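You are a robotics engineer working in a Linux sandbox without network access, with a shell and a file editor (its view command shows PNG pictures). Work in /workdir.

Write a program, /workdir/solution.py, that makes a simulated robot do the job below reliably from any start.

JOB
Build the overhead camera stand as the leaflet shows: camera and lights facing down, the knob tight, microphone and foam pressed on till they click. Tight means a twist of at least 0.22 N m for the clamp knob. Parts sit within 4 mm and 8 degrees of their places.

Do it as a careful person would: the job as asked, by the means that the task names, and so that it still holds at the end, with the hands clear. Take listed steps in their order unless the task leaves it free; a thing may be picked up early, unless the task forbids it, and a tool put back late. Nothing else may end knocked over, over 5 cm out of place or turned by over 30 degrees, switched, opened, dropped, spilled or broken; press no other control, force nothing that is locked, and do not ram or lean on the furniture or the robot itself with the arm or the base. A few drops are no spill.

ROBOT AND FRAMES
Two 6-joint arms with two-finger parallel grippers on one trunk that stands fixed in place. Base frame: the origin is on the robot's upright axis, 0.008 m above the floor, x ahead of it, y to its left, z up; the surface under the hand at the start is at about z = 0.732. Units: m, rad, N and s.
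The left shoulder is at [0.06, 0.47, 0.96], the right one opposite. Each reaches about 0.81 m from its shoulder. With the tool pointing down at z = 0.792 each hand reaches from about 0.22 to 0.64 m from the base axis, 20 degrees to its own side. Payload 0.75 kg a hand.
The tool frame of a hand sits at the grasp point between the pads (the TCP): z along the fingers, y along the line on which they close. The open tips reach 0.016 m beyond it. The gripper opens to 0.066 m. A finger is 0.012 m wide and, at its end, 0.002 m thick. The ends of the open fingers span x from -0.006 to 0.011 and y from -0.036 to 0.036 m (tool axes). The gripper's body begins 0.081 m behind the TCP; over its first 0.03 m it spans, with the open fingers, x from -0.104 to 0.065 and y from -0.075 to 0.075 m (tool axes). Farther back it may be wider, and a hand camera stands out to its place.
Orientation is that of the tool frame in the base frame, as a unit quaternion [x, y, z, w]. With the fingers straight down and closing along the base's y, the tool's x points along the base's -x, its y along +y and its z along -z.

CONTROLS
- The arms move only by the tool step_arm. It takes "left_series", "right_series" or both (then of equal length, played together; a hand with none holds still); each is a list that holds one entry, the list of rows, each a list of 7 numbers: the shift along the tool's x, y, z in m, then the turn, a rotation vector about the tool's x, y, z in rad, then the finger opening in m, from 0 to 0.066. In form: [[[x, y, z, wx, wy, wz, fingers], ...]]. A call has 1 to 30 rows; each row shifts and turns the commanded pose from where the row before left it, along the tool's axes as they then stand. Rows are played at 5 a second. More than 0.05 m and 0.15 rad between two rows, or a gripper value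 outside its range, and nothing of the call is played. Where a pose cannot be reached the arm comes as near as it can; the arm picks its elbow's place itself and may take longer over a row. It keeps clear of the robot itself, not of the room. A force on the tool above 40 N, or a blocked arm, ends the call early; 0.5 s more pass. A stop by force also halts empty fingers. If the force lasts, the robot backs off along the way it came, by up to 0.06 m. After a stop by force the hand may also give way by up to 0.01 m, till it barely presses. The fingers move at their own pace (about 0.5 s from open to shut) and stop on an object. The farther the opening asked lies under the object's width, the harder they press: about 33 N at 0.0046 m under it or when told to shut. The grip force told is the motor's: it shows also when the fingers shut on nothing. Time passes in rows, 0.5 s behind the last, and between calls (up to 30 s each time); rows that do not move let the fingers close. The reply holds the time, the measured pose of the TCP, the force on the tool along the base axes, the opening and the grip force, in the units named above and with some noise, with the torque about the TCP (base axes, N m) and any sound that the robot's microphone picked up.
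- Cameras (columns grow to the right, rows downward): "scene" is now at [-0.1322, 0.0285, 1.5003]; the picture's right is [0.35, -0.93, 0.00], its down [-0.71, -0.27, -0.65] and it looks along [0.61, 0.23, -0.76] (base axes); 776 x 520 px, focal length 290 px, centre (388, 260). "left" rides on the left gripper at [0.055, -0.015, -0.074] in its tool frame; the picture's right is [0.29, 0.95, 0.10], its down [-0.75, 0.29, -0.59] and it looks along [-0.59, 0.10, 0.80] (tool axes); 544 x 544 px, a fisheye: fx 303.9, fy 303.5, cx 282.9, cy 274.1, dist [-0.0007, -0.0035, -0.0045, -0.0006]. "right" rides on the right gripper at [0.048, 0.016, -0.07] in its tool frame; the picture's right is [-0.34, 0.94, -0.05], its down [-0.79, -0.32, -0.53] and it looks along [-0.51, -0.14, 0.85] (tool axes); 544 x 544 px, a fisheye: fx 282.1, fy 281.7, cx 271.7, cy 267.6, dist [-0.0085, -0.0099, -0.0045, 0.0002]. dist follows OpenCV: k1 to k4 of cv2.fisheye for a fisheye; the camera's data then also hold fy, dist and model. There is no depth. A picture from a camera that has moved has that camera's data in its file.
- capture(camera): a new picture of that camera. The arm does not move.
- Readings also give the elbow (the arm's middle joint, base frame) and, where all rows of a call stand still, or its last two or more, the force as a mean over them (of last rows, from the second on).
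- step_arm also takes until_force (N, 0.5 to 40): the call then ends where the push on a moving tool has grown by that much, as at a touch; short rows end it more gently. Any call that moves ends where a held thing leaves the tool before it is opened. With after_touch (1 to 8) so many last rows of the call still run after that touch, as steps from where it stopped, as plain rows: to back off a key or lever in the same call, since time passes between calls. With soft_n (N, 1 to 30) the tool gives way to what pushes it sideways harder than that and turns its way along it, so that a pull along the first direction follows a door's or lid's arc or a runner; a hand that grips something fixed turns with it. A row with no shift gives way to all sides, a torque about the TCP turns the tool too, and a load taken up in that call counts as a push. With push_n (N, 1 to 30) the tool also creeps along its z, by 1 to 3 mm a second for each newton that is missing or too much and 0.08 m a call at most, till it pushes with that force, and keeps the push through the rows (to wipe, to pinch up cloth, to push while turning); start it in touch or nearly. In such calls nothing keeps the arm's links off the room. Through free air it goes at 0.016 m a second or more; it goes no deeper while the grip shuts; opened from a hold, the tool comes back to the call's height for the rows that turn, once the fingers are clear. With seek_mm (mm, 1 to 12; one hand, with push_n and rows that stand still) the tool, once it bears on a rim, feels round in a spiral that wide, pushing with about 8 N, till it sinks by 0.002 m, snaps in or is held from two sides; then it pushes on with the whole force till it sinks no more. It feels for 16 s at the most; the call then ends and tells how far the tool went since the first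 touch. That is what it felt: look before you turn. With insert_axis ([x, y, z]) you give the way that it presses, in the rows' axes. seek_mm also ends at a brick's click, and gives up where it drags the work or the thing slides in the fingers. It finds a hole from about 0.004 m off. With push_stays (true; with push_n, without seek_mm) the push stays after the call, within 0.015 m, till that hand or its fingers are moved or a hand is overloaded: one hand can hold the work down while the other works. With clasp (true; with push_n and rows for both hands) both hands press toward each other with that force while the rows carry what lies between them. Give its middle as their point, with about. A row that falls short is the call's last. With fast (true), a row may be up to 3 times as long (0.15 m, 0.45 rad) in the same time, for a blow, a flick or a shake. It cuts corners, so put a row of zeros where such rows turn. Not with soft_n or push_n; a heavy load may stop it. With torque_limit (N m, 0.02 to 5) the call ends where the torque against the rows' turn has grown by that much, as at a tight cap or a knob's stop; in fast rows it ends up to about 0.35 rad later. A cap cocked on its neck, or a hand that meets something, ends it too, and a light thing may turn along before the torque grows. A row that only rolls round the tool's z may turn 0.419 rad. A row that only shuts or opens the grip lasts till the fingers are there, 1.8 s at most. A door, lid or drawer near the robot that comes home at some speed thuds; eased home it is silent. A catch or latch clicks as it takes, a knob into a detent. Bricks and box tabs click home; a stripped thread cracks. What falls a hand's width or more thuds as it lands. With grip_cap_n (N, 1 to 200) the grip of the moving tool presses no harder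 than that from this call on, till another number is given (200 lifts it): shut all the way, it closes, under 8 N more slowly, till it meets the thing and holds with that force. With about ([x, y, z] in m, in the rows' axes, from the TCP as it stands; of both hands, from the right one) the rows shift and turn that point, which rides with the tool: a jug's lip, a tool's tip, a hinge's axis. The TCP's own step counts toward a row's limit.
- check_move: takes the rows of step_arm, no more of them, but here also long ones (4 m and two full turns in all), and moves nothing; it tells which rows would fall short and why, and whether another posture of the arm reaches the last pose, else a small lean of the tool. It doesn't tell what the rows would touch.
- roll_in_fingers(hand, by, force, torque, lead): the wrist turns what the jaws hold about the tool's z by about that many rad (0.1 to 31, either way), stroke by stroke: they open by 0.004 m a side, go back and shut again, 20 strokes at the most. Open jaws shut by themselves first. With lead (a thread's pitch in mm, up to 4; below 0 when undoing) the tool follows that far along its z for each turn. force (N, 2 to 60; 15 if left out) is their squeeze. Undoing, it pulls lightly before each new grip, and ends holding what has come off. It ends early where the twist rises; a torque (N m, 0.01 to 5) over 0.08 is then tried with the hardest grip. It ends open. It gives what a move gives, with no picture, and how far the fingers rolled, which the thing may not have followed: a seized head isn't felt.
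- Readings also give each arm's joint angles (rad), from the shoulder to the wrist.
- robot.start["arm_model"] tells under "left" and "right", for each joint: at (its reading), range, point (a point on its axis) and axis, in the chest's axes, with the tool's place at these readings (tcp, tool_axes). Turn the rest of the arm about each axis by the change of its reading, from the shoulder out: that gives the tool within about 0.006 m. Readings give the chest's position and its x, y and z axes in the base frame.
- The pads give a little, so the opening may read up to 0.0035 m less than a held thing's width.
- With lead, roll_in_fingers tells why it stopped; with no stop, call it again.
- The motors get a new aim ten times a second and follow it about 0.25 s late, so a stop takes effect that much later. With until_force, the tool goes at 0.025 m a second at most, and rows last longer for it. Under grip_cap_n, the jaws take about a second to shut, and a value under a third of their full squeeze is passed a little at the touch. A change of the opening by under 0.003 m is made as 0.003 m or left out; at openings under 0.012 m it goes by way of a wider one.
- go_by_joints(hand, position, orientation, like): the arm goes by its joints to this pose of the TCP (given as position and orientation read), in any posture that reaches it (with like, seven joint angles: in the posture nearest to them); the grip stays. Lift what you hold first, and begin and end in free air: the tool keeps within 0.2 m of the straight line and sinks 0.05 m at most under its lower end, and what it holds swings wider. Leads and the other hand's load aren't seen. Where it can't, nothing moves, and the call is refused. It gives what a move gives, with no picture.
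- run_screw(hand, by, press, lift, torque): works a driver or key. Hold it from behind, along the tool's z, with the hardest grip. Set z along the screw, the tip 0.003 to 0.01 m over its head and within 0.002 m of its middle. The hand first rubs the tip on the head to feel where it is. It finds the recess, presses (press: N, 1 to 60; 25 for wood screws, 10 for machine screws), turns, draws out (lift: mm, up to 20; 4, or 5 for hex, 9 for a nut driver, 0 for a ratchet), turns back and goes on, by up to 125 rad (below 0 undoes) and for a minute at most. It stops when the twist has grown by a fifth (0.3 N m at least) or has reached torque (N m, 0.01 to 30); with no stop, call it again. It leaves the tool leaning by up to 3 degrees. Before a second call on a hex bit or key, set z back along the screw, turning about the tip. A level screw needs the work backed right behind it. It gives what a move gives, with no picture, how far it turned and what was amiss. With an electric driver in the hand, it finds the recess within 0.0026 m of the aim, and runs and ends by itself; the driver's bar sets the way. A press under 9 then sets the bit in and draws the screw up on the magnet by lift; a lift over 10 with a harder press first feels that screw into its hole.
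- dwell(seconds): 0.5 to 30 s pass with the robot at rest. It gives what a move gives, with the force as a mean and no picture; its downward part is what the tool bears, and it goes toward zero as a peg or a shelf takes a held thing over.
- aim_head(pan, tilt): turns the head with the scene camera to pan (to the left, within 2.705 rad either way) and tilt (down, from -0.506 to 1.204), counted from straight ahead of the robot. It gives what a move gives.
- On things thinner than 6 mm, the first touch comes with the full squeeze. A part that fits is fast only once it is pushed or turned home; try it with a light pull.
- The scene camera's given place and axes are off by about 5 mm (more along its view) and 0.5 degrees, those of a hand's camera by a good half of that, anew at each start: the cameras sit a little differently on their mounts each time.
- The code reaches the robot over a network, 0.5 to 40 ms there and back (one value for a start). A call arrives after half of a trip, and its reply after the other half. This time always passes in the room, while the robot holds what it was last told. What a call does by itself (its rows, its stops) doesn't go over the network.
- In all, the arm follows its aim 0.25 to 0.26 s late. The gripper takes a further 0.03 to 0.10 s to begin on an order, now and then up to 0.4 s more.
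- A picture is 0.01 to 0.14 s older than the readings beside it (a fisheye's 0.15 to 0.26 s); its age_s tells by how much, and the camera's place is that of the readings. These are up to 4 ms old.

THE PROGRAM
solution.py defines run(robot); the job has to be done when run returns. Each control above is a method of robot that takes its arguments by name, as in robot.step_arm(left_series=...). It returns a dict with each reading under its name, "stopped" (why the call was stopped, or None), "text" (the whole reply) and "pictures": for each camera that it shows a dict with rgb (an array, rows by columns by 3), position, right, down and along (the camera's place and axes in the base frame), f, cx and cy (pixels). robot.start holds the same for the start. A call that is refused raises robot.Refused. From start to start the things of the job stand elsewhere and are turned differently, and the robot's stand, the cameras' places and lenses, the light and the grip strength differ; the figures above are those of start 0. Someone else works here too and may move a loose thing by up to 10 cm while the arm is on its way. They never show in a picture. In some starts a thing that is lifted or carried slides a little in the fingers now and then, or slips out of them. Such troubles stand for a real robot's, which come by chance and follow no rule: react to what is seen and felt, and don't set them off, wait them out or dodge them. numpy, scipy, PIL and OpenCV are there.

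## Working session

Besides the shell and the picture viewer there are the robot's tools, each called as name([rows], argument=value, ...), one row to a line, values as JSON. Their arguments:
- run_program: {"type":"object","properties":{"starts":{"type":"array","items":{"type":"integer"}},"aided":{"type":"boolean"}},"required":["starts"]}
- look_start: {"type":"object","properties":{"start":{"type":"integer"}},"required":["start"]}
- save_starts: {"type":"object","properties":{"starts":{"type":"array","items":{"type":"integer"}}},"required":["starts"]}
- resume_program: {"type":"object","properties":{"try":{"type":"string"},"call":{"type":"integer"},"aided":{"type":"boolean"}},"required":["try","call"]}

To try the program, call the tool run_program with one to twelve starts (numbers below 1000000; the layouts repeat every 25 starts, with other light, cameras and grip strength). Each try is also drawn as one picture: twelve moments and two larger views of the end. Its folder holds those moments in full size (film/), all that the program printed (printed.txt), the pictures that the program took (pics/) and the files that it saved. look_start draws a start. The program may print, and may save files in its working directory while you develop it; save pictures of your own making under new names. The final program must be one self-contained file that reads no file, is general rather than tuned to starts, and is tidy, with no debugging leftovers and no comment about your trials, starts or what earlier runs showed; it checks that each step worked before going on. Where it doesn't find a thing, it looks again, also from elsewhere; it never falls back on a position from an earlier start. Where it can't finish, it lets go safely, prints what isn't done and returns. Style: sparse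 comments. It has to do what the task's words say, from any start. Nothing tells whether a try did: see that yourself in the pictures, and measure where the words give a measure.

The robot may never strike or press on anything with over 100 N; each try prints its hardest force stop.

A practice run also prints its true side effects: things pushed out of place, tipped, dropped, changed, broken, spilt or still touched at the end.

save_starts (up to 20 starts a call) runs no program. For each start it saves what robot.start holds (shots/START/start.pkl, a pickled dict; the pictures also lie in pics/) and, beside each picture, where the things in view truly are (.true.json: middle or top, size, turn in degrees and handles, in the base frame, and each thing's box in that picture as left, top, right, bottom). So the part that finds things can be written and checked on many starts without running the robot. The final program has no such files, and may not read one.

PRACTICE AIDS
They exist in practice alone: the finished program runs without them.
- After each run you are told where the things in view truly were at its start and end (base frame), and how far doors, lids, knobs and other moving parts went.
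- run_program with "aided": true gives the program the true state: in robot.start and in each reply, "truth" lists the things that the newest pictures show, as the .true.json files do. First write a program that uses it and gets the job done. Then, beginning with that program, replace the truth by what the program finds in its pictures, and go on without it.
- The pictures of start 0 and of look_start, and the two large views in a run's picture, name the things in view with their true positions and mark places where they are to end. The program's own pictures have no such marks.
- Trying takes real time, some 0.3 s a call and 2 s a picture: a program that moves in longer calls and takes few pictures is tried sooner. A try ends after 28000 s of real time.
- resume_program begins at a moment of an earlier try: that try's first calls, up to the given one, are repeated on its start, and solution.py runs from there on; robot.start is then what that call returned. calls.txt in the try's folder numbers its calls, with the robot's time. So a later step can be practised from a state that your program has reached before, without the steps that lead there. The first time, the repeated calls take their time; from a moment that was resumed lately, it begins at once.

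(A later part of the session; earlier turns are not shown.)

View /workdir/tmp/a.png

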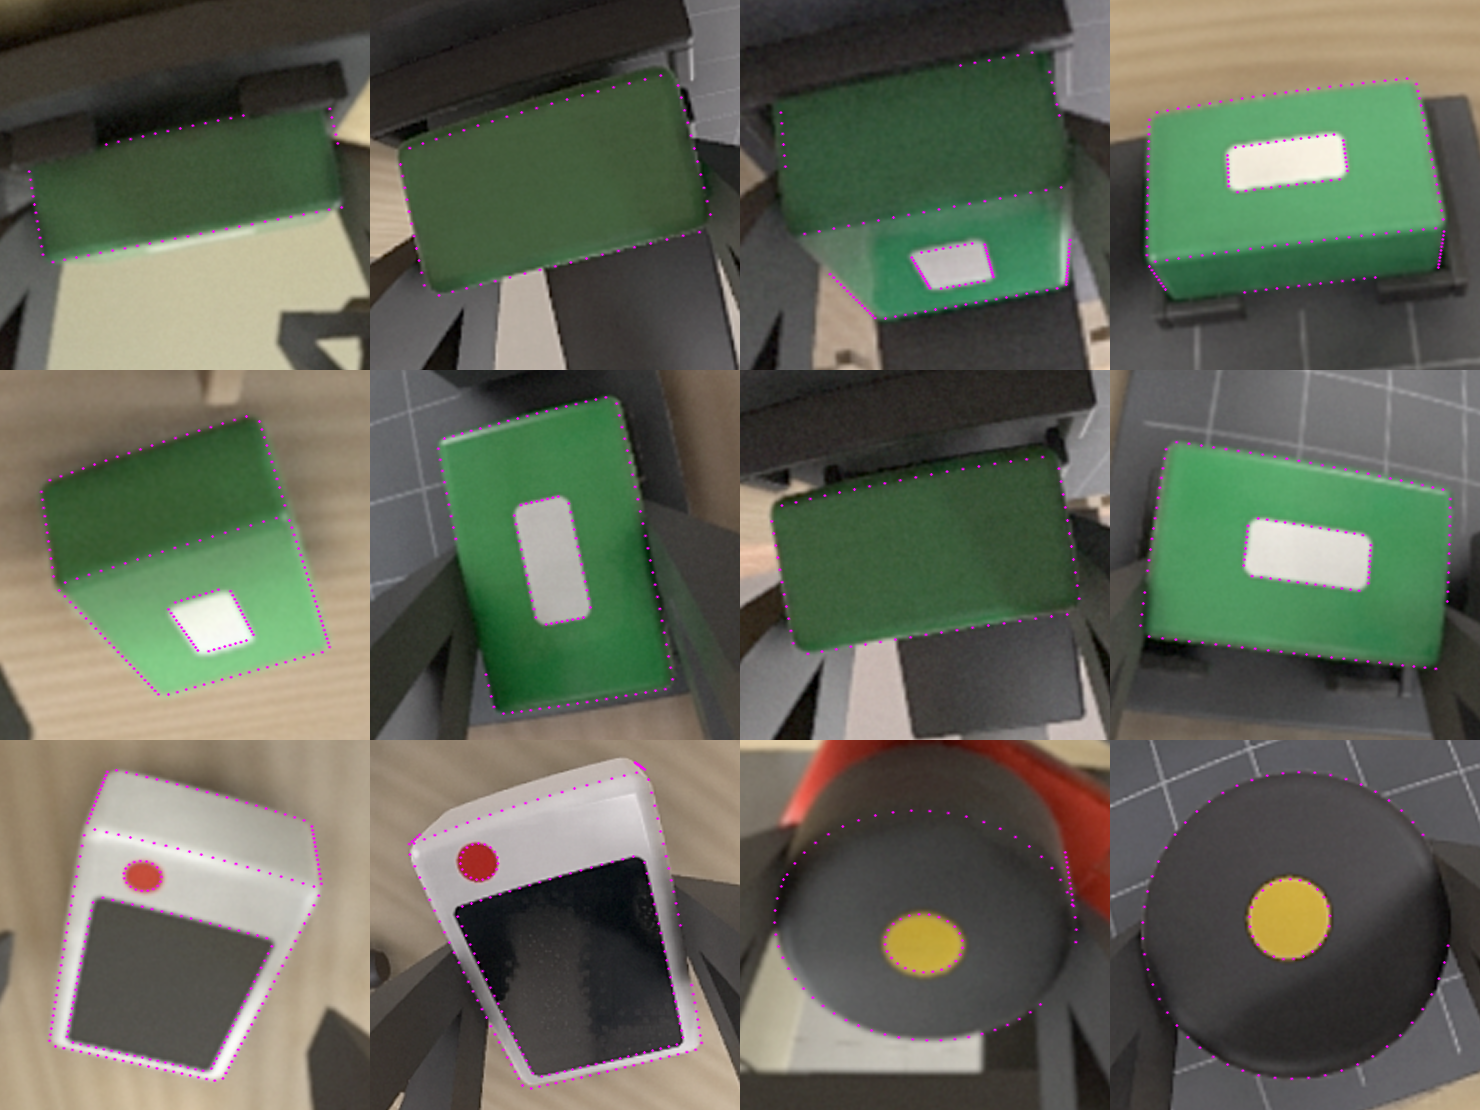

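```bash
cd /workdir && wc -l src/*.py && cat src/j_build.py | head -520
```

```text
   120 src/a_geom.py
   140 src/b_shape.py
   235 src/c_parts.py
   180 src/d_view.py
   221 src/e_arm.py
   236 src/f_world.py
   135 src/g_space.py
   146 src/h_plan.py
   290 src/i_find.py
   534 src/j_build.py
  2237 total


# ---------------------------------------------------------------- handling parts

class Handler(Scout):
    """Plans the grasps for a part, picks it up, keeps an eye on it and puts it down."""

    def carrier(self, thing):
        return self.things[thing.kind.seat[0]]

    def seat(self, thing):
        return self.carrier(thing).pose @ pose(p=np.array(thing.kind.seat[1:]) * self.world.scale * MM)

    def nearest_seat(self, thing):
        """The seated pose of a part that is turned the least against its present one."""
        seats = self.seat(thing) @ thing.twins
        return seats[(seats * thing.pose)[:, :3, :3].sum((1, 2)).argmax()]

    def misfit(self, thing):
        """How far a part is beside its seat, above it and turned against it."""
        seat, T = self.seat(thing), thing.pose
        D = inv(seat) @ T @ inv(self.nearest_seat(thing)) @ seat
        return norm(D[:2, 3]), D[2, 3], norm(rotvec(D[:3, :3])) if thing.kind.keyed else angle(D[:3, 2], Z)

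    def engaged(self, thing):
        """How far the part has to rise to be clear of its seat."""
        aside, above, _ = self.misfit(thing)
        return max(0, thing.kind.heights[0] * self.world.scale - above) if aside < 0.015 and above > -0.01 else 0

    def goals(self, thing):
        rise, _, drop = thing.kind.heights * self.world.scale
        return [Place(thing, self.seat(thing) @ S, rise, drop) for S in spins(24)[:4 if thing.kind.sides == 6 else 1]]

    def stops(self, thing, rests):
        """Free places on the base and the board where a part can be put down and gripped anew."""
        space, places = Space(self.world, self.arms[0], [thing], alone=True), []
        on_base = np.array([(x, y, 12) for x in (-60, 0, 60) for y in (-75, -120)]) * self.world.scale * MM
        on_board = [(x, y, 0) for x in np.arange(-0.3, 0.31, 0.02) for y in np.linspace(-0.115, 0.115, 11)]
        spots = np.vstack([apply(self.base.pose, on_base), apply(self.board.pose, on_board)])
        spots = spots[space.clearance(spots[:, None] + 0.025 * Z, 0) > 0.022]
        costs = (4 * norm(spots[:, :2] - [0.38, 0], axis=1) - 12 * space.clearance(spots[:, None] + 0.06 * Z, 0)
                 - 8 * space.clearance(spots[:, None] + 0.15 * Z, 0) + 1.5)
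        corners = load_balls(thing, np.eye(4))[:, :3]
        for R in rests:
            count = 1 if abs(R[2, 2]) > 0.99 and not thing.kind.sides else 9
            for T in thing.around(np.zeros(3), spins(count)[:, :3, :3] @ R):
                T = moved(T, spots - apply(T, thing.shape.points)[:, 2].min() * Z)
                outline = apply(T, corners[::1 + len(corners) // 60])
                outline[..., 2] = spots[:, 2:] + 0.012
                open_costs = np.where(space.clearance(outline, 0) > 0.0105, costs, np.inf)
                for _ in range(4 if count > 1 else 16):
                    i = open_costs.argmin()
                    if np.isfinite(open_costs[i]):
                        places.append(Place(thing, T[i], cost=costs[i]))
                    open_costs[norm(spots - spots[i], axis=1) < (0.12 if count > 1 else 0.055)] = np.inf
        return places

    def plan(self, thing):
        """The stances that bring a part from where it is to its seat, if there are any."""
        def uprightness(R):
            return (R @ thing.twins[:, :3, :3])[:, 2, 2].max()

        rests, stops = sorted(thing.rests, key=lambda R: -round(uprightness(R), 1)), []
        rests = rests[:1] + [R for R in rests[1:] if uprightness(R) > -0.5 and uprightness(thing.pose[:3, :3]) < 0.8]
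        for rough, enough in ((False, 14), (False, 30), (True, np.inf)):
            planner = Planner(self.world, thing, self.goals(thing), stops, self.engaged(thing), rough)
            if planner.solve() < enough:
                break
            stops = stops or self.stops(thing, rests)
        log("plan", thing.name, [(s.arm.name, s.T[:3, 3], "lean %.0f" % (angle((s.T @ s.grasp.T)[:3, 2], -Z) / DEG), "w %.0f" % (s.grasp.width / MM), round(float(s.cost), 1)) for s in planner.stances])
        return planner.stances

    def examine(self, thing):
        """Makes sure from close by how a loose part lies, and looks for it again if it is gone."""
        distance = 0.14 + 0.7 * thing.shape.radius
        for elevation, side in ((65, 0.7), (45, -0.7), (75, -0.7), (50, 0.7)):
            if not self.find([thing]):
                break
            view = self.look(thing.middle, distance, elevation=elevation * DEG)
            self.scan(view, thing)
            if self.recognise(view, thing, thing.middle, 0.025, [thing.pose]):
                bearing = heading(thing.middle - view.pose[:3, 3]) + side
                view = self.look(thing.middle, distance, elevation=(110 - elevation) * DEG, bearing=bearing)
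                self.scan(view, thing)
                if self.track(view, thing) is not False:
                    return True
            self.world.forget(thing)
            self.scan(view)
        return False

    def approach(self, stance, T):
        self.park(self.other(stance.arm))
        self.go(stance.arm, stance.arm.joints(T, stance.q), spread=False)

    def grip(self, thing, stance):
        world, arm, grasp = self.world, stance.arm, stance.grasp

        def aim(back):
            return thing.pose @ thing.twins[stance.twin] @ grasp.T @ pose(p=-back * Z)

        thing.tried.append(grasp.T)
        thing.clicked = False
        arm.set_fingers(stance.opening)
        self.approach(stance, aim(2.2 * stance.hover))
        seen = []
        for back in (stance.hover, 0):
            world.loosen(thing, doubt_of(1.5 * MM, 0.015))
            seen.append(self.track(world.capture(arm), thing))
            if seen[-1] is False and not any(seen):
                raise Trouble(f"the {thing.name} isn't where it was")
            arm.glide(aim(back))
        if arm.force[2] > 9:
            raise Trouble(f"the fingers met something at the {thing.name}")
        arm.settle(aim(0), PINCH, 0.7 * MM, MM, 0.015, 4)
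        log_arm(arm, "at part", arm.error(aim(0), PINCH) * 1000)
        arm.set_fingers(0)
        log_arm(arm, "closed", grasp.width * 1000)
        if not (0.3 if thing.name == "foam" or not grasp.firm else 0.78) * grasp.width < arm.width < grasp.width + 3 * MM:
            raise Trouble(f"the fingers didn't close well on the {thing.name}")
        thing.trail.append(np.r_[thing.middle[:2], world.table_height + 0.02])
        world.put(thing, thing.pose, doubt_of(1.5 * MM, 0.03), arm)
        arm.grasp = grasp

    def lift(self, thing, height):
        arm, engaged = thing.parent, self.engaged(thing)
        arm.glide(moved(arm.pose, (engaged + height) * (self.seat(thing)[:3, 2] if engaged else Z)), free=not engaged)
        self.check_hold(thing)

    def check_hold(self, thing):
        """Sights a part in the fingers, where it may have slid or turned, and returns the view."""
        world, arm = self.world, thing.parent
        if arm.width < 2 * MM:
            raise Trouble(f"the {thing.name} slipped out")
        view = world.capture(arm)
        world.loosen(thing, doubt_of(0.6 * MM, 0.015), apply(inv(thing.local), PINCH))
        swings = np.r_[0, np.linspace(-1.6, 1.6, 16)]
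        self.track(view, thing, [turned(thing.pose, rot(a * arm.pose[:3, 1]), arm.pinch) for a in swings])
        closing = thing.local[1, :3]
        square = unit(closing.round() if thing.kind.keyed else closing * [1, 1, 0])
        if arm.grasp.firm and angle(square, closing) < 0.2:
            information = np.pad(np.eye(3) - np.outer(closing, closing), (3, 0)) / 0.02 ** 2
            world.pin(thing, np.r_[0, 0, 0, np.cross(square, closing)], information)
        return view

    def lower(self, thing, aim, goal, stride, force=5):
        """Lowers a held part step by step to the goal, or till it bears on something, and returns its height."""
        arm, wanted = thing.parent, np.inf
        while (height := -arm.error(aim(0), thing.local[:3, 3])[2]) > goal and not thing.clicked:
            if height > wanted and (arm.force[2] > force or height - wanted > (1.5 + force) * MM):
                break
            wanted = wanted - 2.5 * MM if height > wanted + 3 * MM else min(wanted - 2 * MM, max(height - stride, goal - MM))
            arm.glide(aim(wanted), 0.03, free=False)
            log_arm(arm, "h %.1f" % (wanted / MM), arm.error(aim(wanted), thing.local[:3, 3]) * 1000)
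        return height

    def release(self, thing, stance, T, parent=None):
        arm = stance.arm
        arm.relax()
        self.world.put(thing, T, doubt_of(1.5 * MM, 0.025), parent)
        arm.set_fingers(stance.opening)
        arm.glide(arm.pose @ pose(p=-2.2 * stance.hover * Z))

    def set_down(self, thing, stance):
        def aim(height):
            return moved(stance.T, height * Z) @ inv(thing.local)

        self.approach(stance, aim(stance.hover))
        self.scan(self.check_hold(thing))
        self.keep_to(stance, aim(stance.hover))
        self.lower(thing, aim, -1.5 * MM, 8 * MM, 3.5)
        self.release(thing, stance, thing.pose)

    def keep_to(self, stance, T):
        """Goes to an aim that was corrected by sight, unless it has changed too much for the plan to hold."""
        error = stance.arm.error(T, PINCH)
        if norm(error[:3]) > 0.03 or norm(error[3:]) > 0.15:
            raise Trouble(f"the {stance.arm.held.name} or its place has shifted")
        stance.arm.glide(T)

    def put_aside(self, thing):
        """Puts a held part down wherever it can be done."""
        thing.parent.grasp.firm = True
        for rests in (thing.rests, [(DOWN @ thing.local)[:3, :3]]):
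            planner = Planner(self.world, thing, self.stops(thing, rests))
            if planner.solve() < np.inf:
                return self.set_down(thing, planner.stances[0])
        raise Trouble(f"there is no room to put the {thing.name} down")

    def recover(self):
        """Brings the hands into free air after a mishap, and finds out what they still hold."""
        for arm in self.arms:
            thing, arm.intent = arm.held, []
            with contextlib.suppress(Trouble):
                arm.resync()
                if thing:
                    aside, above, _ = self.misfit(thing)
                    rise, mouth, _ = thing.kind.heights
                    if aside < 0.015 and -0.01 < above < (mouth - 4 * MM if arm.width > 2 * MM else rise + 0.02):
                        self.world.put(thing, thing.pose, doubt_of(2 * MM, 0.03), self.carrier(thing))
                    elif arm.width <= 2 * MM:
                        self.world.forget(thing)
                if not arm.held and not arm.opening:
                    arm.set_fingers(arm.width + 0.01)
                cramped = Space(self.world, arm).around_arm(arm.q) < 8 * MM
                if arm.held:
                    self.lift(thing, 0.012 * cramped)
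                elif cramped:
                    arm.glide(arm.pose @ pose(p=-0.025 * Z))


# ---------------------------------------------------------------- building

STEPS = [["post"], ["yoke"], ["spacer"], ["boom"], ["washer"], ["knob"],
         ["battery", "first light", "second light", "weight", "camera"], ["microphone"], ["foam"]]
PROBES = np.vstack([np.zeros((3, 3)), 0.7 * spins(6)[[0, 2, 4, 1, 3, 5], :3, 0], 1.4 * spins(12)[1::2, :3, 0]]) * MM
THREAD = 1.25 * MM / (2 * np.pi)
TIGHT = 0.4


class Insertion:
    """Sights a held part over its seat with both hands' cameras, feels it in, lets go and checks it."""

    def __init__(self, builder, thing, stance):
        self.builder, self.world, self.thing, self.stance, self.arm = builder, builder.world, thing, stance, stance.arm
        self.rise, self.mouth, self.drop = thing.kind.heights * self.world.scale
        self.spin, self.aside, self.cameras = inv(builder.seat(thing)) @ stance.place.T, np.zeros(3), [self.arm]
        self.world.put(thing, thing.pose @ inv(thing.twins[stance.twin]), doubt_of(MM, 0.02), self.arm)

    def aim(self, height):
        return self.builder.seat(self.thing) @ pose(p=self.aside + height * Z) @ self.spin @ inv(self.thing.local)

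    def lower(self, goal, stride, force):
        return self.builder.lower(self.thing, self.aim, goal, stride, force)

    def watch(self):
        """Brings the other hand's camera to see the seat from a new side."""
        arm, other, last = self.arm, self.builder.other(self.arm), self.cameras[-1]
        point = apply(self.builder.seat(self.thing), self.mouth * Z)
        arm.intent = [arm.joints(T, arm.q) for T in (self.aim(self.rise / 2), self.aim(0), self.aim(0) @ pose(p=-0.045 * Z))]
        with contextlib.suppress(Trouble):
            self.builder.position(other, point, 0.13, elevation=25 * DEG, across=unit(point - last.eye(last.q)[:3, 3]))
            self.cameras = [arm, other]
        arm.intent = []

    def sight(self, needed=True):
        builder, thing = self.builder, self.thing
        builder.unsettle()
        seen = builder.sight_stand(builder.check_hold(thing))
        for view in map(self.world.capture, self.cameras[1:]):
            seen += builder.sight_stand(view)
            builder.track(view, thing)
        if True not in seen and (needed or False in seen):
            builder.find_stand()
            raise Trouble("the stand isn't where it was")

    def sunk_below(self, height):
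        self.builder.sight_stand(self.builder.check_hold(self.thing))
        aside, above, askew = self.builder.misfit(self.thing)
        log("   entered %.1f %.1f %.1f" % (aside / MM, above / MM, askew / DEG))
        return above < height and aside < 3 * MM and askew < 5 * DEG

    def enter(self, level):
        """Probes round the aim till the part sinks past a level at which it may catch."""
        thing, arm, rim = self.thing, self.arm, level
        stiff = thing.kind.clicks or thing is self.builder.knob
        for count, self.aside in enumerate(PROBES):
            arm.glide(self.aim(rim + 4 * MM))
            if count % 3 == 2:
                self.watch()
            self.sight()
            self.builder.keep_to(self.stance, self.aim(rim + 2.5 * MM))
            arm.settle(self.aim(rim + 2 * MM), thing.local[:3, 3], (0.35 if level == self.mouth else 1) * MM, 1.5 * MM, 0.01)
            log_arm(arm, "over %.1f" % (rim / MM), self.aside * 1000, arm.error(self.aim(rim + 2 * MM), thing.local[:3, 3]) * 1000)
            height = self.lower(rim - 2.7 * MM, 4 * MM, 8 if stiff else 5)
            if thing.clicked or height < rim - 1.9 * MM and self.sunk_below(rim - 1.7 * MM):
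                if level > self.mouth:
                    return
                self.lower(self.drop + 2 * MM, 12 * MM, 7)
                self.lower(self.drop - 0.7 * MM, 3 * MM, 3.5)
                if stiff or self.sunk_below(max(self.drop + 1.8 * MM, level - 0.01)):
                    return
            rim = np.clip(height, rim, level + 1.5 * MM)
            arm.glide(moved(arm.pose, 6 * MM * Z), free=False)
        raise Trouble(f"the {thing.name} doesn't go in")

    def carry_out(self):
        builder, thing, stance = self.builder, self.thing, self.stance
        builder.approach(stance, self.aim(self.rise + stance.hover))
        self.sight(needed=False)
        builder.keep_to(stance, self.aim(self.rise + 8 * MM))
        self.watch()
        for level in sorted({self.rise, self.mouth}, reverse=True):
            self.enter(level)
        if thing.kind.clicks:
            builder.press(thing)
        rest = builder.misfit(thing)[1] if thing is builder.knob else 0
        builder.release(thing, stance, builder.seat(thing) @ self.spin @ pose(p=rest * Z), builder.carrier(thing))
        builder.inspect(thing, self.cameras)


class Builder(Handler):
    def __init__(self, robot):
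        super().__init__(robot)
        self.knob, self.done = self.things["knob"], []

    def stand(self):
        return [thing for thing in self.world.things if thing.known and thing.rides_on(self.base)]

    def unsettle(self):
        """Allows for what a touch may have done to the stand."""
        self.world.loosen(self.base, doubt_of([MM, MM, 0], [0, 0, 0.008]))
        for thing in self.stand()[1:]:
            self.world.loosen(thing, doubt_of(0.15 * MM, [0.003, 0.003, 0.012]), np.zeros(3))
            change = gap(thing.pose, self.nearest_seat(thing))
            if thing.name in self.done and norm(change[:3]) < 3 * MM:
                self.world.pin(thing, change, doubt_of(1 / (0.6 * MM), 0))

    def sight_stand(self, view, leave_out=None):
        return [self.track(view, thing) for thing in self.stand() if thing is not leave_out]

    def find_stand(self):
        for distance in (0.26, 0.36):
            view = self.look(self.base.middle, distance, elevation=45 * DEG)
            if self.recognise(view, self.base, self.base.middle, 0.11, [self.base.pose], 0.5):
                return

    def seated(self, thing):
        aside, above, askew = self.misfit(thing)
        log("  misfit", thing.name, "%.1f %.1f %.1f" % (aside / MM, above / MM, askew / DEG))
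        return aside < 3 * MM and -4 * MM < above < (11.5 if thing is self.knob else 2.4) * MM and askew < 6 * DEG

    def placed(self, thing):
        return thing in self.stand() and self.seated(thing)

    def inspect(self, thing, cameras=()):
        """Looks at a part from two sides, and tells whether it sits in its place."""
        def views():
            yield from map(self.world.capture, cameras)
            for arm, elevation in zip(self.arms * 2, (35, 35, 65, 65)):
                with contextlib.suppress(Trouble):
                    yield self.look(thing.middle, 0.14 + 0.5 * thing.shape.radius, [arm], elevation=elevation * DEG)

        heights, seen = np.arange(0, thing.kind.heights[0] + 0.01, 0.012), 0
        for view in views():
            self.unsettle()
            self.sight_stand(view, thing)
            seen += bool(self.track(view, thing, [thing.pose, *moved(self.seat(thing), heights[:, None] * Z)]))
            if seen > 1 and self.seated(thing):
                return True
        if not seen:
            self.world.forget(thing)
        return self.placed(thing)

    def locate(self, thing):
        """Looks for a part on the table, and then at its seat."""
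        if self.examine(thing):
            return
        self.world.put(thing, self.seat(thing), doubt_of(2 * MM, 0.03), self.carrier(thing))
        self.inspect(thing)

    def press(self, thing):
        """Presses a held part home, harder and harder till it clicks."""
        arm = thing.parent
        for force in range(6, 40, 4):
            if not thing.clicked and arm.force[2] < 31:
                arm.push(thing.middle, -force * self.seat(thing)[:3, 2])
                log_arm(arm, "press %d" % force, np.array(self.misfit(thing)) * 1000)

    def advance(self, thing):
        """Takes a part one move nearer to its seat."""
        if thing.parent not in self.arms:
            stances, unpressed = self.plan(thing), self.placed(thing)
            if not stances:
                raise Trouble("no grasp brings it to its place")
            self.grip(thing, stances[0])
            if unpressed:
                self.press(thing)
                self.release(thing, stances[0], thing.pose, self.carrier(thing))
                return self.inspect(thing)
            self.lift(thing, stances[0].hover)
            log("   in hand vs plan", gap(inv(thing.twins[stances[0].twin] @ stances[0].grasp.T), thing.local) * 1000)
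        stances = self.plan(thing)
        if not stances:
            self.put_aside(thing)
        elif len(stances) > 1:
            self.set_down(thing, stances[0])
        else:
            Insertion(self, thing, stances[0]).carry_out()

    def mount(self, thing):
        """Brings a part to its seat, and starts over from wherever a mishap leaves it."""
        reason, patience = "it didn't stay in its place", 14
        while not (self.placed(thing) and thing.clicked >= thing.kind.clicks):
            if patience <= 0:
                raise Trouble(f"the {thing.name} isn't mounted: {reason}")
            patience -= 1
            log_checkpoint(self, thing.name)
            try:
                if not (thing.known and thing.parent):
                    self.locate(thing)
                if thing.known:
                    self.advance(thing)
                else:
                    reason, patience = "it can't be found", patience - 6
            except Trouble as trouble:
                reason = str(trouble)
                log("TROUBLE", reason)
                thing.tried += 2 * thing.tried[-1:]
                self.recover()
                if thing in self.stand():
                    self.inspect(thing)

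    def plan_strokes(self):
        """The arm, grasp and headings with which the knob turns the farthest in one go."""
        best, centre = (0, None), pose(p=self.knob.pose[:3, 3])
        for arm, lean in itertools.product(self.arms, np.arange(-60, 61, 10) * DEG):
            grasp = pose(p=14 * MM * self.world.scale * Z) @ turn(1, lean) @ DOWN @ pose(p=-PINCH)
            yaws = np.arange(6.3, -6.3, -0.1)
            tools = centre @ turn(2, yaws) @ grasp
            q = arm.postures(moved(tools, 0.012 * Z))[:, 0]
            good = (strain(q) < 4) & (Space(self.world, arm, [self.knob], alone=True).around_hand(tools, WIDEST) > 3 * MM)
            good[1:] &= abs(np.diff(q, axis=0)).max(1) < 0.25
            for run in np.split(np.arange(len(yaws)), np.flatnonzero(~good)):
                if len(run) > 5 and (worth := len(run) / (1 + 0.4 * strain(q[run[1:]]).mean() + abs(lean))) > best[0]:
                    best = worth, (arm, grasp, yaws[run[1:]], q[run[1:]])
        if not best[0]:
            raise Trouble("no hand can turn the knob")
        log("strokes", best[1][0].name, angle(best[1][1][:3, 2], -Z) / DEG, len(best[1][2]))
        return best[1]

    def stroke(self, arm, grasp, yaws, twists):
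        """Grips the knob, turns it through the headings and tells whether it has come tight."""
        world, knob, post = self.world, self.knob, self.carrier(self.knob)

        def aim(yaw, height=0.0):
            return pose(swing(Z, post.pose[:3, 2]), knob.pose[:3, 3] + height * Z) @ turn(2, yaw) @ grasp

        view = world.capture(arm)
        self.unsettle()
        self.sight_stand(view, knob)
        if not self.track(view, knob, knob.pose @ spins(24)[:4]) or not self.seated(knob):
            raise Trouble("the knob isn't where it was")
        arm.glide(aim(yaws[0]))
        arm.settle(aim(yaws[0]), PINCH, 0.7 * MM, 1.5 * MM, 0.015, 3)
        arm.set_fingers(0)
        log_arm(arm, "knob", arm.error(aim(yaws[0]), PINCH) * 1000)
        if not 0.024 < arm.width < 0.037:
            raise Trouble("the fingers didn't close well on the knob")
        at, rises = 0, [0]
        while at < len(yaws) - 1 and not (tight := rises[-1] > TIGHT or min(rises[-5:]) > 0.7 * TIGHT):
            at = min(at + (1 if rises[-1] > 0.15 else 4), len(yaws) - 1)
            arm.glide(aim(yaws[at], (yaws[at] - yaws[0]) * THREAD - 2 * MM), 0.06, free=False)
            twists.append((arm.torque + np.cross(arm.pose[:3, 3] - knob.middle, arm.force))[2])
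            rises.append(twists[-1] - np.median(twists))
        log("   twists", np.median(twists), (np.array(rises) * 100).astype(int).tolist(), "F", arm.force * 1.0)
        arm.relax()
        arm.set_fingers(WIDEST)
        swept = yaws[at] - yaws[0]
        world.put(knob, knob.pose @ moved(turn(2, swept), swept * THREAD * Z), doubt_of(0.6 * MM, [0.01, 0.01, 0.1]), post)
        arm.glide(aim(yaws[at], 0.012))
        if not tight:
            arm.travel(arm.postures(aim(yaws[at::-1], 0.012))[::-1][::5][::-1, 0])
        return tight

    def tighten(self):
        reason, twists = "it keeps turning", [0.07] * 5
        for _ in range(4):
            log_checkpoint(self, "tighten")
            try:
                arm, grasp, yaws, q = self.plan_strokes()
                self.park(self.other(arm))
                arm.set_fingers(WIDEST)
                self.go(arm, q[0])
                for _ in range(int(62 / np.ptp(yaws)) + 1):
                    if self.stroke(arm, grasp, yaws, twists):
                        if self.inspect(self.knob, [arm]) and self.misfit(self.knob)[1] < 3 * MM:
                            return
                        raise Trouble("it sticks before it is down")
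            except Trouble as trouble:
                reason = str(trouble)
                log("TROUBLE", reason)
                self.recover()
                if not (self.knob.known and self.inspect(self.knob)):
                    self.mount(self.knob)
        raise Trouble(f"the knob isn't tight: {reason}")

    def review(self):
        """Looks over the parts that merely lie in their seats, and marks those as undone that have left them."""
        self.park(*self.arms)
        for arm in self.arms:
            with contextlib.suppress(Trouble):
                self.position(arm, self.things["yoke"].middle, 0.22, elevation=35 * DEG)
        for name in self.done[self.done.index("knob") + 1:]:
            if not (self.things[name].known and self.inspect(self.things[name], self.arms)):
                self.done.remove(name)

    def build(self):
        """Takes the leaflet's steps in their order."""
        sought = self.parts
        for steps in (STEPS[:-2], STEPS):
            for _ in range(3):
                pending = [self.things[name] for step in steps for name in step if name not in self.done]
                for thing in pending:
                    self.find(sought)
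                    sought = [part for part in sought if part.known]
                    self.mount(thing)
                    if thing is self.knob:
                        self.tighten()
                    self.done.append(thing.name)
                if pending:
                    self.review()
            if len(self.done) < sum(map(len, steps)):
                raise Trouble("parts keep leaving their seats")

    def withdraw(self):
        for arm in self.arms * 2:
            try:
                if arm.held:
                    self.put_aside(arm.held)
                self.park(arm)
```

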